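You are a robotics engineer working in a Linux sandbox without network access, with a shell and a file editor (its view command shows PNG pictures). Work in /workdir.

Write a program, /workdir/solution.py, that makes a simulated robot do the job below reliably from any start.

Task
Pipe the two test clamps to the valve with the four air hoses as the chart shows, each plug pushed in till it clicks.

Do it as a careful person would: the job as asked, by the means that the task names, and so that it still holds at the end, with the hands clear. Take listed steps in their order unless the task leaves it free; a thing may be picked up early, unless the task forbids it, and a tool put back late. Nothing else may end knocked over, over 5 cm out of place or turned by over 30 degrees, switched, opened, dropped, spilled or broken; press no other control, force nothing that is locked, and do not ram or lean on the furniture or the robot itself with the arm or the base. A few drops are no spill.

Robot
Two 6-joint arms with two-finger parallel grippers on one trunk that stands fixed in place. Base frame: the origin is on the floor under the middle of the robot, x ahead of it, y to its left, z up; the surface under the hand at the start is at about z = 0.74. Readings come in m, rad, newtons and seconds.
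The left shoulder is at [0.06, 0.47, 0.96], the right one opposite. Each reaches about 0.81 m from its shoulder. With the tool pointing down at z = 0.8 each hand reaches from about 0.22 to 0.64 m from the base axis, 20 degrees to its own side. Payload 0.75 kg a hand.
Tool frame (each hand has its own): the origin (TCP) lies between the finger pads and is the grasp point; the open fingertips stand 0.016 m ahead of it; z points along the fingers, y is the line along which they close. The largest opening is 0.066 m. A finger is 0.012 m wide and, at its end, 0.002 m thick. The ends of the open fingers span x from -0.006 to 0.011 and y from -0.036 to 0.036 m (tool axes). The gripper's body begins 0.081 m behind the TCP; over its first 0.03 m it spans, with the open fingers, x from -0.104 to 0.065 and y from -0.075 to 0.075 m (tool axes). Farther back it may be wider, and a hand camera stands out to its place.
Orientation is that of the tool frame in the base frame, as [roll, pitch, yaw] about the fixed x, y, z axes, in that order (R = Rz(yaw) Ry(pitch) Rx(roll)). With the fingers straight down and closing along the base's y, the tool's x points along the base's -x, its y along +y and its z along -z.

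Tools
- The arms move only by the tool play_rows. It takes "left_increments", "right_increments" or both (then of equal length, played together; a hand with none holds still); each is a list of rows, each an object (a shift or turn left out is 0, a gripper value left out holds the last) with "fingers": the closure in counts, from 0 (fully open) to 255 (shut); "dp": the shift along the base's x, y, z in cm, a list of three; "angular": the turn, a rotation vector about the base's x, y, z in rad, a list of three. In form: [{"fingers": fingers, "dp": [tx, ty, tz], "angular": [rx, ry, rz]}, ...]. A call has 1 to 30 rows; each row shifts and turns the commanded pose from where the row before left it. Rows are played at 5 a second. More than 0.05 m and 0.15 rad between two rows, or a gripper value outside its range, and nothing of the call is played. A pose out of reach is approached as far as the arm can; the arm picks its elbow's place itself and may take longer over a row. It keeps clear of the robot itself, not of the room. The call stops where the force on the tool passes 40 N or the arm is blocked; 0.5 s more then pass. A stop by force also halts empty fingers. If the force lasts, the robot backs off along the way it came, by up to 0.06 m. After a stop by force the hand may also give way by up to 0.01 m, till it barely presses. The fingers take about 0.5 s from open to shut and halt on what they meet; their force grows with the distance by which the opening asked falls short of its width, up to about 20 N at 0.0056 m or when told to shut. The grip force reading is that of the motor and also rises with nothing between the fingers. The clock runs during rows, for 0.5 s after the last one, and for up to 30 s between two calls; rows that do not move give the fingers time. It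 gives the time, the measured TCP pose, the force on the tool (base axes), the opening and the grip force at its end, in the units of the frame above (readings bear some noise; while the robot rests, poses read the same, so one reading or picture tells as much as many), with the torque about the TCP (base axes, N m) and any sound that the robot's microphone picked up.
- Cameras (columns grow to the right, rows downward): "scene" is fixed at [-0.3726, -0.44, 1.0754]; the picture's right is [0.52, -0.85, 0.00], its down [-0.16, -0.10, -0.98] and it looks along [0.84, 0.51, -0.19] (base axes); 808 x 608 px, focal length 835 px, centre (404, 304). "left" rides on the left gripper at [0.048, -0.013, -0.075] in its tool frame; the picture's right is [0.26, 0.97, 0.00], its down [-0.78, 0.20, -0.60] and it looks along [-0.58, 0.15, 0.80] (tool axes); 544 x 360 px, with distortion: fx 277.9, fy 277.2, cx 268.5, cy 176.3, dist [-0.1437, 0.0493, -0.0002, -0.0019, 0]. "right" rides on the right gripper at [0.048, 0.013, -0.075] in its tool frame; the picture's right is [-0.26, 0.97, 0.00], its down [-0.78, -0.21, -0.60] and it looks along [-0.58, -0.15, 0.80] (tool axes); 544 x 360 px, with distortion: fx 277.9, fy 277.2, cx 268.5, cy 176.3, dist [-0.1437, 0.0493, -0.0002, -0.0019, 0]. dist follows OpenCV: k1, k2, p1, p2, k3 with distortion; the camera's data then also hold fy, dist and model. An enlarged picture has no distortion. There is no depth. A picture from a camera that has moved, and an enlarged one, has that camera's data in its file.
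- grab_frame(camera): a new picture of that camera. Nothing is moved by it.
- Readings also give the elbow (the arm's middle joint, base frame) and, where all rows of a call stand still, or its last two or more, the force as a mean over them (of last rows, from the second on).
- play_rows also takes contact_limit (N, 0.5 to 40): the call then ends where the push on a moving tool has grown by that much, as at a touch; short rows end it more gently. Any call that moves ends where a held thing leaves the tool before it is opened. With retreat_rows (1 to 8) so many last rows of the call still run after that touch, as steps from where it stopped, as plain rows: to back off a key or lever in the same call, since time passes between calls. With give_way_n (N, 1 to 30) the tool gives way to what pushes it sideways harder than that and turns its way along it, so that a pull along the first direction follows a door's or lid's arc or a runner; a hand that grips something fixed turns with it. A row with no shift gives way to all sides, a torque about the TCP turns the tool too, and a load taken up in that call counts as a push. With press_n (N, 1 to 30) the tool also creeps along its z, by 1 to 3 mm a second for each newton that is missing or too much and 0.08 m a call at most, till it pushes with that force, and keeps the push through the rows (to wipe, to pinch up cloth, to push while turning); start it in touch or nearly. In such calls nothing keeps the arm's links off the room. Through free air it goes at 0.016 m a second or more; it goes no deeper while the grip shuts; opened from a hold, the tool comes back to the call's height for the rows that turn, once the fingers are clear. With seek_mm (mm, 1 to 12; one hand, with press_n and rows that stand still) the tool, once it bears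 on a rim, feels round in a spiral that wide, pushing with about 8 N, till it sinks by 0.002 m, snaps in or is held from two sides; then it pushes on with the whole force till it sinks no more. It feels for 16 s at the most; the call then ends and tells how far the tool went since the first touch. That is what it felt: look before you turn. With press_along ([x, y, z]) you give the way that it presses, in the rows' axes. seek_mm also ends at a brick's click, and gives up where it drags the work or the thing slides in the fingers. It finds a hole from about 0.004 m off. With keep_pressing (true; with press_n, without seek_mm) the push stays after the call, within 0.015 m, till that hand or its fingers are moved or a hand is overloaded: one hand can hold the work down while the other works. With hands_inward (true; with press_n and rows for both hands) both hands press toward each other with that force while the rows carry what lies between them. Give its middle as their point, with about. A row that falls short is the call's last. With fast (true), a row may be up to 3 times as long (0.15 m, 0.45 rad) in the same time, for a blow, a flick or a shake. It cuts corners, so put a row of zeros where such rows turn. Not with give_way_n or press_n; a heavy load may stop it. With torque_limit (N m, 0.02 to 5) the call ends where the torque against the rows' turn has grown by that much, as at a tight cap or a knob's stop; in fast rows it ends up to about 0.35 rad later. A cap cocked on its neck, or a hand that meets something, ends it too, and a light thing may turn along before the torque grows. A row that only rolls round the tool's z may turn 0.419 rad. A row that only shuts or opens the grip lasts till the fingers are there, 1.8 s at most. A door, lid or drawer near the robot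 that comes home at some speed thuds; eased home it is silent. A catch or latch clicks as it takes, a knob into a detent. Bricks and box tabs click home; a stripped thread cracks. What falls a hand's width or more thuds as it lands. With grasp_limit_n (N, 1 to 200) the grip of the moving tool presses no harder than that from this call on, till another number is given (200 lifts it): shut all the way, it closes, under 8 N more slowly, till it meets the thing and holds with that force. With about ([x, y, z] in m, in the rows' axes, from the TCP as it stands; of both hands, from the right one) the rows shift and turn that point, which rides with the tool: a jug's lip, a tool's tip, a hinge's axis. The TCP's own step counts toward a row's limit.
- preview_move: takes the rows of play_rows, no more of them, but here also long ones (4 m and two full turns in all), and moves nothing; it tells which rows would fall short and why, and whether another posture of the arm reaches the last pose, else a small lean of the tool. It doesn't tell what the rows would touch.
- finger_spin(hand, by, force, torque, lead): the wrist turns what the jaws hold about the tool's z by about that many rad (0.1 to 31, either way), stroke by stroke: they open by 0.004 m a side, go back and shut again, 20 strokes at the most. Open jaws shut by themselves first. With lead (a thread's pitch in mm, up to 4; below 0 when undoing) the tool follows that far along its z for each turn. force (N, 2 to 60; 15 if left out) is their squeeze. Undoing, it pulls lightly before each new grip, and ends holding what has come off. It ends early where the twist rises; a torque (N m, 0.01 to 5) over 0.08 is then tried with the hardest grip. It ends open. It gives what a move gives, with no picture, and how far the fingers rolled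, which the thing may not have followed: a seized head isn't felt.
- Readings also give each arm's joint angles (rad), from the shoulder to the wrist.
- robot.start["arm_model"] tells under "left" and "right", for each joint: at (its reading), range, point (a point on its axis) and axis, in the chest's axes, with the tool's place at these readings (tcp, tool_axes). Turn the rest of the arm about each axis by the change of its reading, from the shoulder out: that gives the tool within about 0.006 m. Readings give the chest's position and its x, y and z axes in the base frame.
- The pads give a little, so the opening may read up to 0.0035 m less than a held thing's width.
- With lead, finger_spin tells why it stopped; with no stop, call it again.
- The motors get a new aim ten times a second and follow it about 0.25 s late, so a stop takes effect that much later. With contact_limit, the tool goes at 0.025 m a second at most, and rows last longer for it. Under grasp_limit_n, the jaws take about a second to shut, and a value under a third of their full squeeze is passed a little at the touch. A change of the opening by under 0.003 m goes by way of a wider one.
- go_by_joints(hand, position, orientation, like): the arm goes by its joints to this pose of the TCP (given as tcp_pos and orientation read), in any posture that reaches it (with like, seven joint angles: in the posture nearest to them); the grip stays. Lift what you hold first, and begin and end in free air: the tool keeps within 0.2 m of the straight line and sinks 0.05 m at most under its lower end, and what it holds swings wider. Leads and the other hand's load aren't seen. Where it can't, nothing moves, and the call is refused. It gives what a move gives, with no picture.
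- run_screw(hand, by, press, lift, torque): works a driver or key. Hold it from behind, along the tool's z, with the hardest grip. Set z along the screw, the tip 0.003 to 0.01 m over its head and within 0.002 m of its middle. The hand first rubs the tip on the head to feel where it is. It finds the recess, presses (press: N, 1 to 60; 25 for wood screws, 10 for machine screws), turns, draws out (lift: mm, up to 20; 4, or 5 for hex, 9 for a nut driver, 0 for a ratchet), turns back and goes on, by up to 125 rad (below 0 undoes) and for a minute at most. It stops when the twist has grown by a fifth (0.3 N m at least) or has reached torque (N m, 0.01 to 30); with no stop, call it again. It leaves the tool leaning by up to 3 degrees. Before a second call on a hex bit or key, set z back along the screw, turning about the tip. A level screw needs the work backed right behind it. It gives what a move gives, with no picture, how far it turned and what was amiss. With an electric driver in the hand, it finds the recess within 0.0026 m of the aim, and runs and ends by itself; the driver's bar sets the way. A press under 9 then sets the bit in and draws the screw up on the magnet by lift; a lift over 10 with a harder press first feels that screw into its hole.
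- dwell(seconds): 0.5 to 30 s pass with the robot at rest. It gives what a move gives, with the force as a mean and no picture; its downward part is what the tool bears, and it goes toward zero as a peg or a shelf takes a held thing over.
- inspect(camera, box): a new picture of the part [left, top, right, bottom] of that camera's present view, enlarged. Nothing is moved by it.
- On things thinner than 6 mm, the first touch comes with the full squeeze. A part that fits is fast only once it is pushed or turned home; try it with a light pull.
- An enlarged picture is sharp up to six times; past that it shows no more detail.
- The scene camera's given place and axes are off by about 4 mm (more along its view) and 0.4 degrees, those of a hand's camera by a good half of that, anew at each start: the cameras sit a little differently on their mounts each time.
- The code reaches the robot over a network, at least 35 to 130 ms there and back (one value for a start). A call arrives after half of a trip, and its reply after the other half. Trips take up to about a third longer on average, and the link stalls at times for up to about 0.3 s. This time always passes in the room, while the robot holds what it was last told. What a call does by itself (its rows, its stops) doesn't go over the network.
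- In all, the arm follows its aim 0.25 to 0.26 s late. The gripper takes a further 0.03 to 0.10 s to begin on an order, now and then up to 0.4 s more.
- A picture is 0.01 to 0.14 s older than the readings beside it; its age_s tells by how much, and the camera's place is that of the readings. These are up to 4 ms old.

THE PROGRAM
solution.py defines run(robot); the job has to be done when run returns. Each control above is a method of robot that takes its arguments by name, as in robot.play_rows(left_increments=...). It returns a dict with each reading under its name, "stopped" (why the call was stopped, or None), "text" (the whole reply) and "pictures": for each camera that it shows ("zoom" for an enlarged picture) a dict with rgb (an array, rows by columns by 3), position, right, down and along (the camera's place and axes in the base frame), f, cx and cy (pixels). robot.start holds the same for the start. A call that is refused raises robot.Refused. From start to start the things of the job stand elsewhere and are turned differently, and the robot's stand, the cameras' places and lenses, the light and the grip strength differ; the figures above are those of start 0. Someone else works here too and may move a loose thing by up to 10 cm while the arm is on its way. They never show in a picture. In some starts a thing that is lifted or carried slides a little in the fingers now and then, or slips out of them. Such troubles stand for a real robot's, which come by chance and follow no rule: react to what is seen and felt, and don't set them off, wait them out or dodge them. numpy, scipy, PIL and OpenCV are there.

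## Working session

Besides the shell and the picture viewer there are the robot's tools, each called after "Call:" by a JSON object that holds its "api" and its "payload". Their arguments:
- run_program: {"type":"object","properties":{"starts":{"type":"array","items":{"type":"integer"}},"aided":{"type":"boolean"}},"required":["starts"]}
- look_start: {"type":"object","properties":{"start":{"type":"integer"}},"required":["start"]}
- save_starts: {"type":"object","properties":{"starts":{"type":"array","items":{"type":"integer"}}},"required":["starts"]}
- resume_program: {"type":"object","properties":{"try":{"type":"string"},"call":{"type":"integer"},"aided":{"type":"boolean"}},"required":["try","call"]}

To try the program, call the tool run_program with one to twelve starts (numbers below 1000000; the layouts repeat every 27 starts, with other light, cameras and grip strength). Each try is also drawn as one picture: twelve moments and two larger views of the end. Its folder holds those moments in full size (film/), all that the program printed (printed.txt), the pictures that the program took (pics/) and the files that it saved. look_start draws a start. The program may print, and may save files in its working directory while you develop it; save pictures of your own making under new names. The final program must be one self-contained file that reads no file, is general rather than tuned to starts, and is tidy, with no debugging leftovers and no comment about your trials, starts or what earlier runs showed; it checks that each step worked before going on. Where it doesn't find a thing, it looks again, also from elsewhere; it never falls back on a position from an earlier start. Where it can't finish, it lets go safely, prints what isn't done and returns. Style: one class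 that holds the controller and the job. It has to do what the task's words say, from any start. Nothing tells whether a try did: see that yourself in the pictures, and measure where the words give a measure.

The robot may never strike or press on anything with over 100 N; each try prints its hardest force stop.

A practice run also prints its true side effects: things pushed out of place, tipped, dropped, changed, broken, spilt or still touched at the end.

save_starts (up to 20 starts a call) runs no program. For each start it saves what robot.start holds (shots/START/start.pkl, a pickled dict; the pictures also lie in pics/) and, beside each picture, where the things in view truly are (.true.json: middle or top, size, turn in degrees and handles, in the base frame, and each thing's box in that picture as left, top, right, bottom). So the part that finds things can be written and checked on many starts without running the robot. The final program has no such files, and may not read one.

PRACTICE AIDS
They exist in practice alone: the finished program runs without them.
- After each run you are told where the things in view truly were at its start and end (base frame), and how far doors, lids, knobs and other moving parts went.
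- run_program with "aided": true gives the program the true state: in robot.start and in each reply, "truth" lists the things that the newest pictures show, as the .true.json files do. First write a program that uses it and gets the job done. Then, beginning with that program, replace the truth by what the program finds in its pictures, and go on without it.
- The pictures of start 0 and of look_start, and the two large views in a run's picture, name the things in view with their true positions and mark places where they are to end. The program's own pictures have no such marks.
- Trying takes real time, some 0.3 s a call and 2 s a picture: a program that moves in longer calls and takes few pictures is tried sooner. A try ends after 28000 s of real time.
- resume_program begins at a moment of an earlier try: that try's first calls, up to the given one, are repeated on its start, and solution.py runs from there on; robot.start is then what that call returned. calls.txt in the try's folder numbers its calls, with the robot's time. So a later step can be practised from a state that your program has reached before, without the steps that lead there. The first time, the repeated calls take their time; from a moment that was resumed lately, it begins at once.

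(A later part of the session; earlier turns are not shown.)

```bash
cd /workdir; cat > dev/sm.py <<'E'
import sys,glob,re
# one-line story per run
for run in sorted(glob.glob('/workdir/runs/'+sys.argv[1]+'*'),key=lambda r:int(r.split('start')[-1])):
    o=[]; last=''
    for l in open(run+'/out.txt'):
        m=re.match(r'\[(\d+)\]',l); n=m.group(1) if m else ''
        m=re.search(r"ATTEMPT (\w+) \[(.*)\]",l)
        if m: a=m.group(2).replace("'",'').split(', '); o.append(f"{n}:"+('~'+a[0] if m.group(1)=='tow' else a[-1].replace(' ','')))
        m=re.match(r"\[\d+\]       \[ *(\S+).*F \[ *(\S+)",l)
        if m: last=m.groups()
        if 'HEARD' in l: o.append('(%d,%d)'%tuple(round(float(x)) for x in last) if 'snap' in l and 0 else '' if 'snap' in l else '<'+l.split('heard:')[-1].strip()+'>')
        if 'pushed' in l: o.append(('' if 'True' in l else 'FAIL')+'(%d,%d)'%tuple(round(float(x)) for x in last))
        if 'RECOVER' in l: o.append('!'+l.split('Error')[-1].strip()[6:70])
        if 'END' in l: o.append('END '+str(l.count('('))+' '+l.split(']')[-1].strip())
        if 'Error' in l and 'RECOVER' not in l: o.append(l.strip()[:100])
    print(run.split('/')[-1],' '.join(x for x in o if x))
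E
python3 dev/sm.py 017
```

```text
017_start0 32:~blue 59:~black 86:~red 112:~green 139:~blue !old on the blue hose where it was seen') 155:~black 182:~green 208:~blue 236:~green 262:B2 (14,-6) 315:BELTSHUT FAIL(-3,2) FAIL(-3,2) FAIL(3,1) !red plug does not click into BELT SHUT') 397:B1 (15,0) 451:~blue 477:BELTSHUT FAIL(-2,0) (15,-3) 548:~black 575:SILLOPEN (14,-7) 627:A1 (16,-4) 680:SILLSHUT !old on the blue hose where it was seen') 696:SILLSHUT (15,0) 748:A2 FAIL(1,2) FAIL(-1,6) FAIL(1,2) !green plug does not click into A2') 830:A2 (17,0) 887:~green !right fingers do not hold what they should') 917:~green !right arm was stopped: stopped in row 3 (right hand): the force  934:~green !green hose offers no hold') END 7 t 1051.9 real 1421
017_start1 32:~blue 59:~black 86:~red 113:~green 140:B1 (15,0) 193:B2 FAIL(0,4) FAIL(0,1) (14,1) 279:BELTSHUT FAIL(2,2) (15,-1) 349:A2 FAIL(1,-2) FAIL(2,-5) (14,2) 441:BELTOPEN (15,-4) 492:~blue 519:A1 (15,2) 573:SILLOPEN FAIL(10,1) FAIL(-2,-1) FAIL(8,-6) !black plug does not click into SILL OPEN') 671:SILLSHUT FAIL(1,-1) (14,-2) 743:SILLOPEN (16,1) END 8 t 768.3 real 1167
017_start2 32:~blue 60:~black 87:~red 113:~green 140:~black 167:~green 193:~black <thud, thud> 221:B2 (15,6) 274:B1 (16,-2) 330:A2 (14,4) 383:BELTSHUT (15,-6) 430:~black !left fingers do not hold what they should') 461:~green !right fingers do not hold what they should') 494:~black !left fingers do not hold what they should') 525:~green !right fingers do not hold what they should') 556:~black !left fingers do not hold what they should') 587:~green !right fingers do not hold what they should') 618:~black !left fingers do not hold what they should') 649:~green !right fingers do not hold what they should') 681:~black !left fingers do not hold what they should') 710:~green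 !right fingers do not hold what they should') 742:~black !left fingers do not hold what they should') 772:~green !right fingers do not hold what they should') 803:~black !left fingers do not hold what they should') END 4 t 1061.3 real 1254
017_start3 32:~blue 59:~black 85:~red 111:~green 138:~red 165:~green 191:A1 FAIL(2,3) FAIL(2,3) FAIL(1,3) !blue plug does not click into A1') 277:B1 FAIL(-3,1) (12,5) 344:~blue 370:SILLOPEN (12,1) 421:B2 (15,-6) 473:BELTSHUT FAIL(2,3) FAIL(-2,0) FAIL(-2,0) !red plug does not click into BELT SHUT') 554:A2 (16,4) 607:BELTSHUT !old on the red hose where it was seen') 623:A1 (14,7) 673:SILLSHUT (14,-1) 724:BELTSHUT FAIL(1,3) (15,-4) 792:~green !right arm was stopped: stopped in row 5 (right hand): the held t 821:~green !old on the green hose where it was seen') 835:BELTOPEN !right arm was stopped: stopped in row 24 (right hand): the force raise RuntimeError(f"the {arm.name} arm was stopped: {self.reply['stopped']}") RuntimeError: the right arm was stopped: stopped in row 24 (right hand): the force on the tool passe !ECOVER',repr(sys.exc_info()[1])); super().recover()
017_start4 32:~blue 59:~black 86:~red 112:~green 139:A1 !left fingers do not hold what they should') 162:A1 (14,-2) 213:B1 (15,-1) 268:SILLOPEN (15,-1) 319:B2 FAIL(0,4) (14,1) 388:BELTSHUT (13,-5) 439:A2 (14,0) 493:BELTOPEN FAIL(-1,2) FAIL(1,-3) FAIL(-1,-2) !green plug does not click into BELT OPEN') 575:BELTOPEN (14,4) 628:~blue !left fingers do not hold what they should') 657:~blue 686:~blue !old on the blue hose where it was seen') 704:~blue !old on the blue hose where it was seen') 722:~blue !old on the blue hose where it was seen') 736:~blue !blue hose offers no hold') 752:~blue !old on the blue hose where it was seen') END 7 t 903.8 real 1204
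017_start5 32:~blue 58:~black 84:~red 111:~green !old on the green hose where it was seen') 127:~green !right fingers do not hold what they should') 156:~green !right arm was stopped: stopped in row 26 (right hand): the force raise RuntimeError(f"the {arm.name} arm was stopped: {self.reply['stopped']}") RuntimeError: the right arm was stopped: stopped in row 26 (right hand): the force on the tool passe !ECOVER',repr(sys.exc_info()[1])); super().recover()
```

```bash
cd /workdir; wc -l prog.py dev/*.py; sed -n 1,330p prog.py
```

```text
  908 prog.py
   24 dev/an1.py
   81 dev/an2.py
   16 dev/an3.py
   13 dev/an4.py
   11 dev/an5.py
   10 dev/an6.py
   18 dev/an7.py
   33 dev/an8.py
   92 dev/lab.py
   13 dev/lg.py
   15 dev/mont.py
   14 dev/plot.py
   11 dev/pm.py
   10 dev/rec.py
   16 dev/sm.py
   47 dev/t1.py
   41 dev/t2.py
   25 dev/t3.py
   36 dev/t4.py
   14 dev/t5.py
   16 dev/t6.py
   26 dev/t7.py
  108 dev/tracer.py
   11 dev/vm.py
   15 dev/vw.py
 1624 total
"""Pipes the two test clamps to the valve with the four air hoses.

Lengths are in metres. All places are in the rig's frame: its origin is on the bench under the
middle of the row of ports, x goes into the ports, y to the left and z up. A pose is
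[x, y, z, heading, tilt, roll], the angles in degrees; a held plug points along the heading.
"""
from itertools import combinations, product
from types import SimpleNamespace

import cv2
import numpy as np
from scipy import ndimage
from scipy.optimize import least_squares
from scipy.spatial import cKDTree
from scipy.spatial.transform import Rotation

# The chart, in an order in which no fitted hose hangs across a port that is still open.
CHART = [("blue", "A1"), ("black", "B1"), ("red", "B2"), ("green", "A2"),
         ("black", "SILL OPEN"), ("blue", "SILL SHUT"), ("red", "BELT SHUT"), ("green", "BELT OPEN")]
COLOURS = ["blue", "black", "red", "green"]
# Hues as seen against the bench: the direction in log-chroma and the strength at which they begin.
HUES = {"red": (3, 0.18), "brass": (-72, 0.06), "green": (-157, 0.08), "blue": (132, 0.17)}

# The rig: its ports, and its blocks as (front, y, half width, height).
PORTS = {name: np.array([0, y, 0.040]) for name, y in [
    ("SILL SHUT", 0.255), ("SILL OPEN", 0.195), ("A1", 0.075), ("B1", 0.025),
    ("A2", -0.025), ("B2", -0.075), ("BELT SHUT", -0.195), ("BELT OPEN", -0.255)]}
ROW = np.array(list(PORTS.values()))
BLOCKS = [(0, 0, 0.1, 0.075), (0.005, 0.05, 0.015, 0.1), (0, 0.225, 0.055, 0.075),
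          (0.035, 0.225, 0.035, 0.135), (0.015, 0.15, 0.15, 0.012)]
PORT_RADIUS, PORT_BORE = 0.0097, 0.0053
BENCH_HEIGHT = 0.74
GRID = np.stack(np.meshgrid(np.arange(-0.32, 0.1, 0.001), np.arange(-0.62, 0.62, 0.001),
                            [0.005], indexing="ij"), -1)[:, :, 0].astype(np.float32)

# A plug, from the middle of its sleeve towards its tip: (material, [(length, radius), ...]).
PLUG = [("other", [(-0.04, 0.0033), (-0.0205, 0.0033)]),
        ("other", [(-0.0205, 0.0037), (-0.011, 0.0055)]),
        ("sleeve", [(-0.011, 0.0066), (-0.0102, 0.0074), (0.0102, 0.0074), (0.011, 0.0068)]),
        ("brass", [(0.011, 0.007), (0.0175, 0.007)]),
        ("brass", [(0.0175, 0.0035), (0.0285, 0.0035), (0.031, 0.0025), (0.032, 0.0005)])]
MATERIALS = ["other", "sleeve", "brass"]
EDGE_NOISE = 1.0
NOSE, SLEEVE_RADIUS, HOSE_RADIUS, HOSE_LENGTH = 0.032, 0.0075, 0.0033, 0.465

# The arm: the half width of each joint's friction band (rad) and its stiffness (N m/rad).
JOINTS = [0, 1, 3, 4, 5, 6]
PLAY = np.array([0.002, 0.019, 0.008, 0, 0, 0])
STIFFNESS = np.array([140, 320, 290, 76, 220, 200])
WRIST, REACH = 0.2, 0.575
FINGERS_DOWN = np.diag([-1.0, 1.0, -1.0])
FINGERTIP, FINGER_SLOPE, FULL_OPENING = 0.016, 0.35, 0.066
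GRIPPER = np.array(
    [(x * (0.006 + FINGER_SLOPE * d), y * (0.014 + 0.5 * d), FINGERTIP - d)
     for d in np.arange(0.004, 0.07, 0.008) for x in (-1, 0, 1) for y in (-1, 1)]
    + [(x, y, -0.08) for x in np.linspace(-0.035, 0.035, 5) for y in np.linspace(-0.075, 0.075, 11)]
    + [(x, y, z) for x, z in ((0.065, -0.07), (-0.06, -0.1), (-0.104, -0.1)) for y in (-0.02, 0, 0.02)])
TILT = 20

# Poses of the left hand (mirrored for the right one) and the picture rows that are enlarged.
ROW_VIEW = np.array([-0.22, 0.10, 0.29, -15, 35, 0])
PORT_VIEWS = np.array([[-0.16, 0.26, 0.19, 0, 20, 0], [-0.15, 0.06, 0.15, 0, 20, 0],
                       [-0.16, 0.10, 0.19, 35, 15, 0], [-0.15, 0.30, 0.17, -50, 15, 0]])
WATCH = np.array([-0.09, 0.25, 0.49, 90, -35, 0])
ELSEWHERE = np.array([[0, 0, 0, 0, 0, 0], [0.02, 0.05, 0, 0, 0, 0], [-0.04, -0.03, 0, 0, 0, 0]])
WHOLE, HALVES, HOVER, SLIT = (0, 360), [(0, 205), (155, 360)], (0, 180), (100, 250)
ROUNDS = 24


def turn(vector):
    return Rotation.from_rotvec(vector).as_matrix()


def turn_between(a, b):
    return Rotation.from_matrix(b @ a.T).as_rotvec()


def tool_axes(pose):
    heading, tilt, roll = np.asarray(pose, float)[..., 3:].T
    angles = np.stack([heading, roll, -tilt], -1)
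    return Rotation.from_euler("ZXY", angles, degrees=True).as_matrix() @ FINGERS_DOWN


def shifted(pose, shift):
    return np.concatenate([pose[..., :3] + shift, pose[..., 3:]], -1)


def drawn_back(pose, distance):
    return shifted(pose, -distance * tool_axes(pose)[..., 2])


def wrap(angle, about=0):
    return (angle - about + 180) % 360 - 180 + about


def along(heading):
    return np.stack([np.cos(np.radians(heading)), np.sin(np.radians(heading))], -1)


def heading_of(vector):
    return np.degrees(np.arctan2(vector[..., 1], vector[..., 0]))


def length(vector):
    return np.linalg.norm(vector, axis=-1)


def sample(image, points):
    """The values of a top-view image at these places."""
    cells = np.rint((points[..., :2] - GRID[0, 0, :2]) * 1000).astype(int)
    cells = np.clip(cells, 0, np.array(image.shape) - 1)
    return image[cells[..., 0], cells[..., 1]]


def blur(image, sigma):
    return cv2.GaussianBlur(image.astype(np.float32), (0, 0), sigma)


def shade(tint, name):
    """How clearly (0 to 1) each log-chroma value has the named hue."""
    direction, faint = HUES[name]
    tint = tint * np.exp(-1j * np.radians(direction))
    return np.clip((tint.real - abs(tint.imag) - faint) / 0.24, 0, 1).astype(np.float32)


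def greyness(tint):
    """How clearly (0 to 1) each log-chroma value is neutral, unlike a shadow on the bench."""
    tint = blur(tint.real, 1) + 1j * blur(tint.imag, 1)
    return np.clip(1.9 - abs(tint - (-0.04 + 0.12j)) / 0.09, 0, 1)


def disc(size):
    return cv2.getStructuringElement(cv2.MORPH_ELLIPSE, (size, size))


def solid(mask, size, speck=25):
    """The mask with its highlights filled in and its specks left out."""
    mask = cv2.morphologyEx(mask.astype(np.uint8), cv2.MORPH_CLOSE, disc(size))
    _, labels, stats, _ = cv2.connectedComponentsWithStats(mask)
    return (stats[:, cv2.CC_STAT_AREA] > speck)[labels] & (mask > 0)


def project(view, points):
    seen = (points - view.place) @ (view.axes @ view.lens.T)
    return seen[..., :2] / np.maximum(seen[..., 2:], 1e-3)


def rays(view, pixels):
    return np.insert(pixels, 2, 1, axis=-1) @ (view.axes @ np.linalg.inv(view.lens)).T


def unproject(view, pixels, height):
    ray = rays(view, pixels)
    return view.place + ray * (height - view.place[2]) / np.minimum(ray[..., 2:], -1e-3)


def past_fingers(view, ray, margin):
    """Which of these lines of sight pass over the fingertips or between the fingers."""
    x, y, z = np.moveaxis(ray @ view.tool, -1, 0)
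    eye = view.arm.eye
    half_width = 0.006 + FINGER_SLOPE * (FINGERTIP - eye[2])
    tip = (FINGERTIP - eye[2]) / np.maximum(z, 1e-6)
    enter = (eye[0] - half_width) / np.maximum(-x - FINGER_SLOPE * z, 1e-6)
    leave = np.minimum(tip, (eye[0] + half_width) / np.maximum(FINGER_SLOPE * z - x, 1e-6))
    widest = np.maximum(abs(eye[1] + enter * y), abs(eye[1] + leave * y))
    return (eye[0] + tip * x > 0.011 + margin) | (widest < view.gap / 2 - margin)


def plug_parts(centre, axis):
    """A plug as convex parts: (material, points)."""
    across = np.cross(axis, [0, 0, 1]) / np.hypot(axis[0], axis[1])
    rim = along(np.arange(0, 360, 15)) @ [across, np.cross(axis, across)]
    return [(material, np.concatenate([centre + s * axis + r * rim for s, r in rings]))
            for material, rings in PLUG]


def plug_axis(layout):
    """The direction of a held plug in the tool's frame."""
    tilt, skew = np.radians(layout[3:5])
    return np.array([-np.cos(tilt), skew, np.sin(tilt)])


def port_parts(centre):
    corners = np.insert(along(np.arange(30, 390, 60)), 0, 0, axis=1)
    return [("brass", centre + PORT_RADIUS * corners), ("other", centre + PORT_BORE * corners - [1e-4, 0, 0])]


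def outline(view, parts):
    """Points on the visible borders of the materials, as blends of the parts' points.

    Gives their blends, their outward normals in the picture and their materials.
    """
    pixels = project(view, np.concatenate([points for _, points in parts]))
    firsts = np.cumsum([0] + [len(points) for _, points in parts])
    drawing = np.zeros(view.light.shape, np.uint8)
    blends, normals, materials = [], [], []
    for index in np.argsort([-length(points.mean(0) - view.place) for _, points in parts]):
        material, own = MATERIALS.index(parts[index][0]), pixels[firsts[index]:firsts[index + 1]]
        hull = firsts[index] + cv2.convexHull(own.astype(np.float32), returnPoints=False).ravel()
        cv2.fillConvexPoly(drawing, np.rint(pixels[hull]).astype(np.int32), material)
        for a, b in zip(hull, np.roll(hull, -1)):
            side = pixels[b] - pixels[a]
            count = int(length(side) / 2) + 1
            for share, sign in product((np.arange(count) + 0.5) / count, (1, -1)):
                blends.append(np.bincount([a, b], [1 - share, share], len(pixels)))
                normals.append(sign * side[::-1] * [1, -1] / length(side))
    blends, normals = np.array(blends), np.array(normals)
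    inside, outside = (ndimage.map_coordinates(drawing, (blends @ pixels + reach * normals).T[::-1], order=0, cval=9)
                       for reach in (-2, 2))
    visible = (inside != outside) & (inside > 0) & (np.maximum(inside, outside) < 9)
    return blends[visible], normals[visible], inside[visible]


def fit_outline(view, maps, parts_of, x, expected, spread):
    """The parameters, near the expected ones, at which the parts' outlines lie on the materials' edges.

    Also gives the share of the outline that was found.
    """
    def pixels_of(x):
        return project(view, np.concatenate([points for _, points in parts_of(x)]))

    scale = view.lens[0, 0] / length(parts_of(x)[0][1].mean(0) - view.place)
    maps = np.stack([blur(maps[name], 0.7) for name in MATERIALS[1:]])
    for reach in scale * np.geomspace(0.004, 0.0005, 14):
        blends, normals, materials = outline(view, parts_of(x))
        points = blends @ pixels_of(x)
        offsets = np.linspace(-2, 2, 33) * reach
        columns, rows = np.moveaxis(points[:, None] + offsets[:, None] * normals[:, None], -1, 0)
        profiles = ndimage.map_coordinates(maps, [materials[:, None] - 1 + 0 * rows, rows, columns], order=1, mode="nearest")
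        drops = np.maximum(-np.gradient(profiles, axis=1), 0) * np.exp(-(offsets / reach) ** 2 / 2)
        misses = drops ** 2 @ offsets / ((drops ** 2).sum(1) + 1e-9)
        trust = np.clip(drops.sum(1) * 3 - 0.3, 0, 1) / (1 + (2 * misses / reach) ** 2)
        slopes = np.array([((blends @ pixels_of(x + step) - points) * normals).sum(1)
                           for step in np.diag(spread) / 100]) * 100
        weighted = slopes * trust / (EDGE_NOISE * reach) ** 2
        x = x + spread * np.linalg.solve(weighted @ slopes.T + np.eye(len(x)), weighted @ misses + (expected - x) / spread)
    return x, trust.mean()


class Piping:
    def __init__(self, robot):
        self.robot = robot
        self.reply = robot.start
        self.origin, self.frame = np.array([0.49, 0, BENCH_HEIGHT]), np.eye(3)
        self.arms = [self.make_arm("left", 1), self.make_arm("right", -1)]
        self.sightings = []
        self.edge = -0.3
        self.fitted = []
        self.tries = dict.fromkeys(COLOURS, 0)
        self.tried_spots = []
        self.heard = ""
        self.heights = np.zeros(GRID.shape[:2], np.float32)
        for front, y, half_width, height in BLOCKS:
            self.add_obstacle(front, y, half_width, height)
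            self.add_obstacle(front, -y, half_width, height)

    def add_obstacle(self, front, y, half_width, height):
        margin = 0.004
        area = (GRID[..., 0] > front - margin) & (abs(GRID[..., 1] - y) < half_width + margin)
        self.heights[area] = np.maximum(self.heights[area], height + margin)

    # ---- The arms ----

    def make_arm(self, name, side):
        model, camera = self.reply["arm_model"][name], self.reply["pictures"][name]
        chest = np.array(self.reply["chest position"])
        axes = np.array(model["axis"])[JOINTS]
        tcp, tool = self.reading(name)
        arm = SimpleNamespace(
            name=name, side=side, mirror=np.array([1, side, 1, side, 1, side]),
            rest=np.array(model["at"])[JOINTS], points=np.array(model["point"])[JOINTS] + chest,
            axes=axes / length(axes)[:, None], tcp=model["tcp"] + chest,
            tool=Rotation.from_matrix(np.transpose(model["tool_axes"])).as_matrix(),
            eye=(camera["position"] - tcp) @ tool,
            eye_axes=tool.T @ np.c_[camera["right"], camera["down"], camera["along"]],
            offset=np.zeros(6), sag=np.zeros(6), bench=0.07 - 0.17j, taken_from=None)
        self.read(arm)
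        arm.aim = arm.q
        return arm

    def reading(self, name):
        turned = Rotation.from_euler("xyz", self.reply[name + "_orientation"])
        return np.array(self.reply[name + "_tcp_pos"]), turned.as_matrix()

    def read(self, arm):
        coarse = np.array(self.reply[arm.name + "_joint angles"])[JOINTS]
        arm.q = self.inverse(arm, *self.reading(arm.name), coarse)
        arm.gap = self.reply[arm.name + "_finger_gap"]
        arm.force = np.array(self.reply[arm.name + "_contact_force"]) @ self.frame

    @staticmethod
    def forward(arm, q):
        """The tool's place, axes and Jacobian in the base frame."""
        R, shift, axes, points = np.eye(3), np.zeros(3), [], []
        for axis, point, step in zip(arm.axes, arm.points, turn(arm.axes * (q - arm.rest)[:, None])):
            axes.append(R @ axis)
            points.append(R @ point + shift)
            shift = shift + R @ (point - step @ point)
            R = R @ step
        tcp = R @ arm.tcp + shift
        return tcp, R @ arm.tool, np.hstack([np.cross(axes, tcp - np.array(points)), axes]).T

    def inverse(self, arm, tcp, tool, q):
        for _ in range(30):
            p, R, J = self.forward(arm, q)
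            error = np.r_[tcp - p, turn_between(R, tool)]
            if abs(error).max() < 1e-6:
                break
            step = np.linalg.solve(J.T @ J + 1e-6 * np.eye(6), J.T @ error)
            q = q + step * min(1, 0.4 / abs(step).max())
        return q

    def hand(self, arm, q):
        """The tool's true place and axes at these joint readings."""
        p, R, _ = self.forward(arm, q + arm.offset)
        return (p - self.origin) @ self.frame, self.frame.T @ R

    def joints(self, arm, pose, q):
        """The joint readings, near q, at which the tool truly has this pose."""
        place, axes = self.origin + self.frame @ pose[:3], self.frame @ tool_axes(pose)
        return self.inverse(arm, place, axes, q + arm.offset) - arm.offset

    def pose(self, arm):
        p, R = self.hand(arm, arm.q)
        heading, roll, tilt = Rotation.from_matrix(R @ FINGERS_DOWN).as_euler("ZXY", degrees=True)
        return self.unwound(arm, np.r_[p, heading, -tilt, roll])

    def to_wrist(self, arm, poses):
        return drawn_back(poses, WRIST)[..., :3] - (arm.points[1] - self.origin) @ self.frame
```

```bash
cd /workdir; sed -n 330,640p prog.py
```

```text
    def unwound(self, arm, pose):
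        """The pose with its heading counted so that the wrist stays within its range."""
        return np.r_[pose[:3], wrap(pose[3], heading_of(self.to_wrist(arm, pose))), pose[4:]]

    def overreach(self, arm, poses):
        """How far the poses lie beyond the arm's reach; a degree of twist counts as 1 mm."""
        wrist = self.to_wrist(arm, poses)
        twist = abs(wrap(poses[..., 3] - heading_of(wrist)))
        return np.max([length(wrist) - REACH, 0.19 - length(wrist), (twist - 150) / 1000], axis=0)

    def within_reach(self, arm, pose):
        wrist = self.to_wrist(arm, pose)
        return shifted(pose, wrist * (min(1, (REACH + 0.005) / length(wrist)) - 1))

    def collides(self, poses):
        points = poses[..., None, :3] + GRIPPER @ np.swapaxes(tool_axes(poses), -1, -2)
        heights = sample(self.heights, points)
        return ((heights > 0) & (points[..., 2] < heights)).any(-1)

    def listen(self, reply):
        self.heard += "".join(line for line in reply["text"].splitlines() if "heard" in line)
        return reply

    def send(self, arm, rows):
        self.reply = self.listen(self.robot.play_rows(**{arm.name + "_increments": rows}))
        for each in self.arms:
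            self.read(each)
        if self.reply["stopped"]:
            arm.aim = arm.q
            raise RuntimeError(f"the {arm.name} arm was stopped: {self.reply['stopped']}")

    def aim(self, arm, aims):
        """Leads the commanded pose through these joint angles."""
        rows, last = [], self.forward(arm, arm.aim)
        for aim in aims:
            now = self.forward(arm, aim)
            shift, twist = now[0] - last[0], turn_between(last[1], now[1])
            count = int(max(length(shift) / 0.04, length(twist) / 0.14)) + 1
            rows += [{"dp": list(100 * shift / count), "angular": list(twist / count)}] * count
            last = now
        arm.aim = aims[-1]
        for first in range(0, len(rows), 30):
            self.send(arm, rows[first:first + 30])

    def move(self, arm, *goals, pace=0.025, learn=True):
        """Goes through the poses; each joint is led by its friction band and its sag."""
        path = [self.pose(arm)]
        for goal in goals:
            way = self.unwound(arm, goal) - path[-1]
            count = int(max(length(way[:3]) / pace, abs(way[3:]).max() / 7)) + 1
            path += list(np.linspace(path[-1], path[-1] + way, count + 1)[1:])
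        q = before = arm.q
        lead, aims = np.clip(arm.aim - arm.q - arm.sag, -PLAY, PLAY), []
        for pose in path[1:]:
            step = self.joints(arm, self.within_reach(arm, pose), q) - q
            q = q + step
            lead = lead + (PLAY * np.sign(step) - lead) * np.minimum(abs(step) / 0.001, 1)
            aims.append(q + arm.sag + lead)
        self.aim(arm, aims)
        if learn:
            lag = arm.aim - arm.q
            sag = np.where(abs(arm.q - before) > 0.002, lag - lead, np.clip(arm.sag, lag - PLAY, lag + PLAY))
            arm.sag = np.clip(arm.sag + (sag - arm.sag) * np.where(PLAY > 0, 1, 0.5), -0.04, 0.04)

    def press(self, arm, line, force):
        """Presses along a line parallel to x: towards the rig, or away from it with a force below 0."""
        q = self.joints(arm, np.r_[self.pose(arm)[0] + 0.001 * np.sign(force), line[1:]], arm.q)
        J, inwards = self.forward(arm, q)[2], np.r_[self.frame[:, 0], 0, 0, 0]
        lead = PLAY * np.clip(np.linalg.solve(J, inwards) * 2, -1, 1) * np.sign(force)
        self.aim(arm, [q + arm.sag + lead + force * inwards @ J / STIFFNESS])

    def park(self, arm, variant=0):
        """Lifts the hand clear, to where its camera overlooks this arm's half of the bench."""
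        pose = (WATCH + ELSEWHERE[variant % len(ELSEWHERE)]) * arm.mirror
        pose[:2] -= [max(self.origin[0] - 0.47, 0), self.origin[1]]
        if length(self.pose(arm)[:3] - pose[:3]) > 0.02:
            self.move(arm, pose, pace=0.035)

    def set_fingers(self, arm, opening):
        self.send(arm, [{"fingers": int(round(255 * (1 - opening / FULL_OPENING)))}])

    # ---- Finding the rig ----

    def picture(self, arm, rows):
        half = (rows[1] - rows[0]) * 272 // 360
        box = [272 - half, rows[0], 272 + half, rows[1]]
        data = self.listen(self.robot.inspect(camera=arm.name, box=box))["pictures"]["zoom"]
        tool = np.c_[data["right"], data["down"], data["along"]] @ arm.eye_axes.T
        tool = Rotation.from_matrix(tool).as_matrix()
        red, green, blue = np.moveaxis(np.log(blur(data["rgb"], 0.6) + 10), -1, 0)
        return self.locate(SimpleNamespace(
            arm=arm, gap=arm.gap, q=self.inverse(arm, data["position"] - tool @ arm.eye, tool, arm.q),
            light=(red + green + blue) / 3, tint=red - green + 1j * (blue - green) - arm.bench,
            lens=np.array([[data["f"], 0, data["cx"]], [0, data["f"], data["cy"]], [0, 0, 1]])))

    def locate(self, view):
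        view.tcp, view.tool = self.hand(view.arm, view.q)
        view.place, view.axes = view.tcp + view.tool @ view.arm.eye, view.tool @ view.arm.eye_axes
        return view

    @staticmethod
    def brass_spots(view):
        """The pixels at the middle of all brass things of about a port's size."""
        brass = ndimage.binary_fill_holes(solid(shade(view.tint, "brass") > 0, 5, 6))
        _, _, stats, pixels = cv2.connectedComponentsWithStats(brass.astype(np.uint8))
        distance = length(unproject(view, pixels, ROW[0, 2]) - view.place)
        size = np.sqrt(stats[:, cv2.CC_STAT_AREA]) * distance / view.lens[0, 0]
        return pixels[(size > 0.004) & (size < 0.022) & (distance < 0.8)]

    def match_row(self, view):
        """Picks out the row of ports by its spacing."""
        pixels = self.brass_spots(view)
        spots, row = unproject(view, pixels, ROW[0, 2]) @ [1, 1j, 0], ROW @ [1, 1j, 0]
        best, match = 5.2, None
        for first, second, (a, b) in product(spots, spots, combinations(row, 2)):
            scale = (second - first) / (b - a)
            if abs(scale - 1) < 0.4:
                misses = abs(first + scale * (row[:, None] - a) - spots) / 0.012
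                score = np.maximum(1 - misses.min(1) ** 2, 0).sum()
                if score > best:
                    hit = misses.min(1) < 1
                    best, match = score, (view, ROW[hit], pixels[misses.argmin(1)[hit]])
        return match

    def match_near(self, view):
        """Pairs each port with the brass spot where it is expected."""
        pixels = self.brass_spots(view)
        misses = length(unproject(view, pixels, ROW[0, 2]) - ROW[:, None])
        clear = past_fingers(view, ROW - view.place, 0.002)
        inside = (abs(project(view, ROW) / view.light.shape[::-1] - 0.5) < 0.475).all(1)
        hit = ((misses < 0.02).sum(1) == 1) & clear & inside
        return (view, ROW[hit], pixels[misses[hit].argmin(1)]) if hit.any() else None

    def calibrate(self):
        """Fits the rig's place and the offsets of the joint readings to all sightings of ports."""
        def misfit(x):
            self.origin, self.frame = x[:3].copy(), turn([0, 0, x[3]])
            for arm, offset in zip(self.arms, x[4:].reshape(2, 6)):
                arm.offset = offset.copy()
            misses = [(project(self.locate(view), places) - pixels).ravel() / view.lens[0, 0] / 0.008
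                      for view, places, pixels in self.sightings]
            return np.concatenate(misses + [x[4:] / 0.03, [(x[2] - BENCH_HEIGHT) / 0.002]])

        yaw = np.radians(heading_of(self.frame[:, 0]))
        start = np.r_[self.origin, yaw, self.arms[0].offset, self.arms[1].offset]
        misfit(least_squares(misfit, start, loss="soft_l1", f_scale=2, x_scale=0.02).x)

    def balance_white(self, view):
        """Notes the bench's colour as this camera shows it, unless the bench is overexposed."""
        seen, flat = self.visible(view)
        seen &= GRID[..., 0] > -0.2
        if np.median(flat(view.light)[seen]) < np.log(240):
            view.arm.bench += np.median(flat(view.tint.real)[seen]) + 1j * np.median(flat(view.tint.imag)[seen])

    def find_edge(self, view):
        seen, flat = self.visible(self.locate(view))
        light = np.ma.median(np.ma.array(flat(view.light), mask=~seen), axis=1)
        x = GRID[:, 0, 0]
        level = np.ma.median(light[(x > -0.15) & (x < -0.03)])
        self.edge = x[np.ma.filled(light < level - 0.25, False) & (x < -0.15)].max(initial=self.edge)

    def find_rig(self):
        for arm in self.arms:
            self.set_fingers(arm, FULL_OPENING)
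            self.park(arm)
            from_above = self.picture(arm, WHOLE)
            self.balance_white(from_above)
            for tilt in (0, -8, 8, -16, 16):
                self.move(arm, (ROW_VIEW + [0, 0, 0, 0, tilt, 0]) * arm.mirror)
                match = self.match_row(self.picture(arm, WHOLE))
                if match:
                    break
            else:
                raise RuntimeError(f"the {arm.name} camera does not find the ports")
            self.sightings.append(match)
            self.calibrate()
            for pose in PORT_VIEWS:
                self.move(arm, pose * arm.mirror)
                match = self.match_near(self.picture(arm, WHOLE))
                if match:
                    self.sightings.append(match)
                    self.calibrate()
            self.find_edge(from_above)
            self.park(arm)

    # ---- Finding the hoses ----

    def visible(self, view):
        """What of the bench the picture shows, and a function that turns a picture into a top view."""
        pixels = project(view, GRID).astype(np.float32)

        def flat(image):
            return cv2.remap(image.astype(np.float32), pixels, None, cv2.INTER_LINEAR)

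        seen = (flat(np.ones(view.light.shape)) > 0.99) & (GRID[..., 0] > self.edge)
        ray = GRID[seen] - view.place
        clear = past_fingers(view, ray, 0.003) & (length(ray) < 0.73)
        for height in (0.005, 0.025, 0.045, 0.075, 0.1, 0.135):
            if height < view.place[2]:
                clear &= sample(self.heights, view.place + ray * (view.place[2] - height) / -ray[:, 2:]) < height
        seen[seen] = clear
        return seen, flat

    def top_view(self, view):
        """Adds to a picture what of the bench it shows, and a mask of each material on it."""
        view.seen, flat = self.visible(view)
        view.masks = {name: solid(view.seen & (flat(shade(view.tint, name)) > 0.3), 3) for name in HUES}
        coloured = ndimage.binary_dilation(np.any(list(view.masks.values()), axis=0))
        light = flat(view.light)
        dark = cv2.morphologyEx(light * view.seen, cv2.MORPH_CLOSE, disc(33)) - light > 0.5
        view.masks["black"] = solid(view.seen & ~coloured & dark & (flat(greyness(view.tint)) > 0.5), 7)
        return view

    def find_plugs(self, masks, colour):
        """Sleeves of this colour with brass at one end."""
        sleeves = blur(masks[colour], 4.5)
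        peaks = (sleeves > 0.62) & (sleeves == cv2.dilate(sleeves, np.ones((21, 21))))
        headings = np.arange(-180, 180, 4)
        axes = np.stack([along(headings), along(headings + 90)], 1)
        nudges = np.array(list(product(range(-6, 7, 2), repeat=2))) / 1000
        plugs = []
        for peak in GRID[peaks][:, :2]:
            def share(image, lengths, widths):
                points = np.array(list(product(lengths, widths))) / 1000 @ axes
                return sample(image, peak + nudges[:, None, None] + points).mean(-1)

            sleeve = share(masks[colour], (-9, -5, 0, 5, 9), (-5, -2, 2, 5))
            brass = share(masks["brass"], (13, 16, 19, 22, 25, 28), (-2, 0, 2))
            flanks = share(masks[colour], (-18, -8, 0, 8), (-10, 10))
            score = sleeve + brass - flanks / 2
            best = np.unravel_index(score.argmax(), score.shape)
            if sleeve[best] > 0.55 and brass[best] > 0.25:
                plugs.append(SimpleNamespace(colour=colour, place=np.r_[peak + nudges[best[0]], SLEEVE_RADIUS],
                                             heading=headings[best[1]], radius=SLEEVE_RADIUS, score=score[best]))
        return sorted(plugs, key=lambda plug: -plug.score)

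    def scene(self, views, colour):
        """The loose plugs and straight bits of one hose, and the clutter around them."""
        arm, known = self.arm_for(colour), np.zeros(GRID.shape[:2], bool)
        own, others, plugs = known.copy(), known.copy(), []
        for view in sorted(views, key=lambda view: view.arm is not arm):
            for plug in self.find_plugs(view.masks, colour):
                if all(length(plug.place - other.place) > 0.035 for other in plugs):
                    plugs.append(plug)
            own |= view.masks[colour] & ~known
            for name in view.masks.keys() - {colour}:
                others |= view.masks[name] & ~known
            known |= view.seen
        anchors = self.ports_fitted(colour)
        bits, points = [], GRID[own][:, :2]
        tree = cKDTree(points)
        for seed in points[np.unique(np.rint(points / 0.012), axis=0, return_index=True)[1]]:
            centre = points[tree.query_ball_point(seed, 0.012)].mean(0)
            near = points[tree.query_ball_point(centre, 0.012)]
            if (len(near) > 60 and all(length(centre - plug.place[:2]) > 0.032 for plug in plugs)
                    and all(length(centre - anchor[:2]) > 0.15 for anchor in anchors)):
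                spread, directions = np.linalg.eigh(np.cov(near.T))
                if spread[0] < 0.003 ** 2 and spread[1] > 0.0055 ** 2:
                    bits.append(SimpleNamespace(place=np.r_[near.mean(0), HOSE_RADIUS],
                                                heading=heading_of(directions[:, 1]), radius=HOSE_RADIUS))
        return SimpleNamespace(colour=colour, arm=arm, anchors=anchors, bits=bits,
                               plugs=sorted(plugs, key=lambda plug: -plug.score)[:2 - len(anchors)],
                               things=own | others, others=others)

    def overview(self, variant):
        """Top views of the bench from both hands."""
        for arm in self.arms:
            self.park(arm, variant)
        return [self.top_view(self.picture(arm, rows)) for arm in self.arms for rows in HALVES]

    def ports_fitted(self, colour):
        return [PORTS[port] for fitted, port in self.fitted if fitted == colour]

    def arm_for(self, colour):
        return self.arms[int(sum(PORTS[port][1] for each, port in CHART if each == colour) < 0)]

    @staticmethod
    def loose_end(scene):
        """The end of the hose that is to go in next: of two, the one farther from its arm."""
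        ends = list(scene.plugs)
        known = scene.anchors + [plug.place for plug in ends]
        if len(known) < 2 and scene.bits:
            start = known[0] if known else np.array([0, scene.arm.side, 0])
            ends.append(max(scene.bits, key=lambda bit: length(bit.place - start)))
        return min(ends, key=lambda end: scene.arm.side * end.place[1], default=None)

    @staticmethod
    def material_maps(view, colour):
        if colour == "black":
            sleeve = np.clip((np.percentile(view.light, 90) - view.light - 0.4) / 1.0, 0, 1)
            sleeve = sleeve * greyness(view.tint)
        else:
            sleeve = shade(view.tint, colour)
        return {"sleeve": sleeve, "brass": shade(view.tint, "brass")}

    def measure_lying(self, view, plug):
        """Refines the place and heading of a plug from close by."""
        def parts(x):
            return plug_parts(np.r_[x[:2], SLEEVE_RADIUS], np.r_[along(x[2]), 0])

        start = np.r_[plug.place[:2] - 0.006 * along(plug.heading), plug.heading]
        x, _ = fit_outline(view, self.material_maps(view, plug.colour), parts, start, start, np.array([0.005, 0.005, 8]))
        plug.place[:2], plug.heading = x[:2], x[2]

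    # ---- Picking up and towing ----

    def grips(self, arm, scene, spots, to_insert):
        """All ways for this arm to take hold at these spots, the best first."""
        if to_insert:
            ways = np.array(list(product([0], [TILT], [0, -8, 8, -15, 15])))
```

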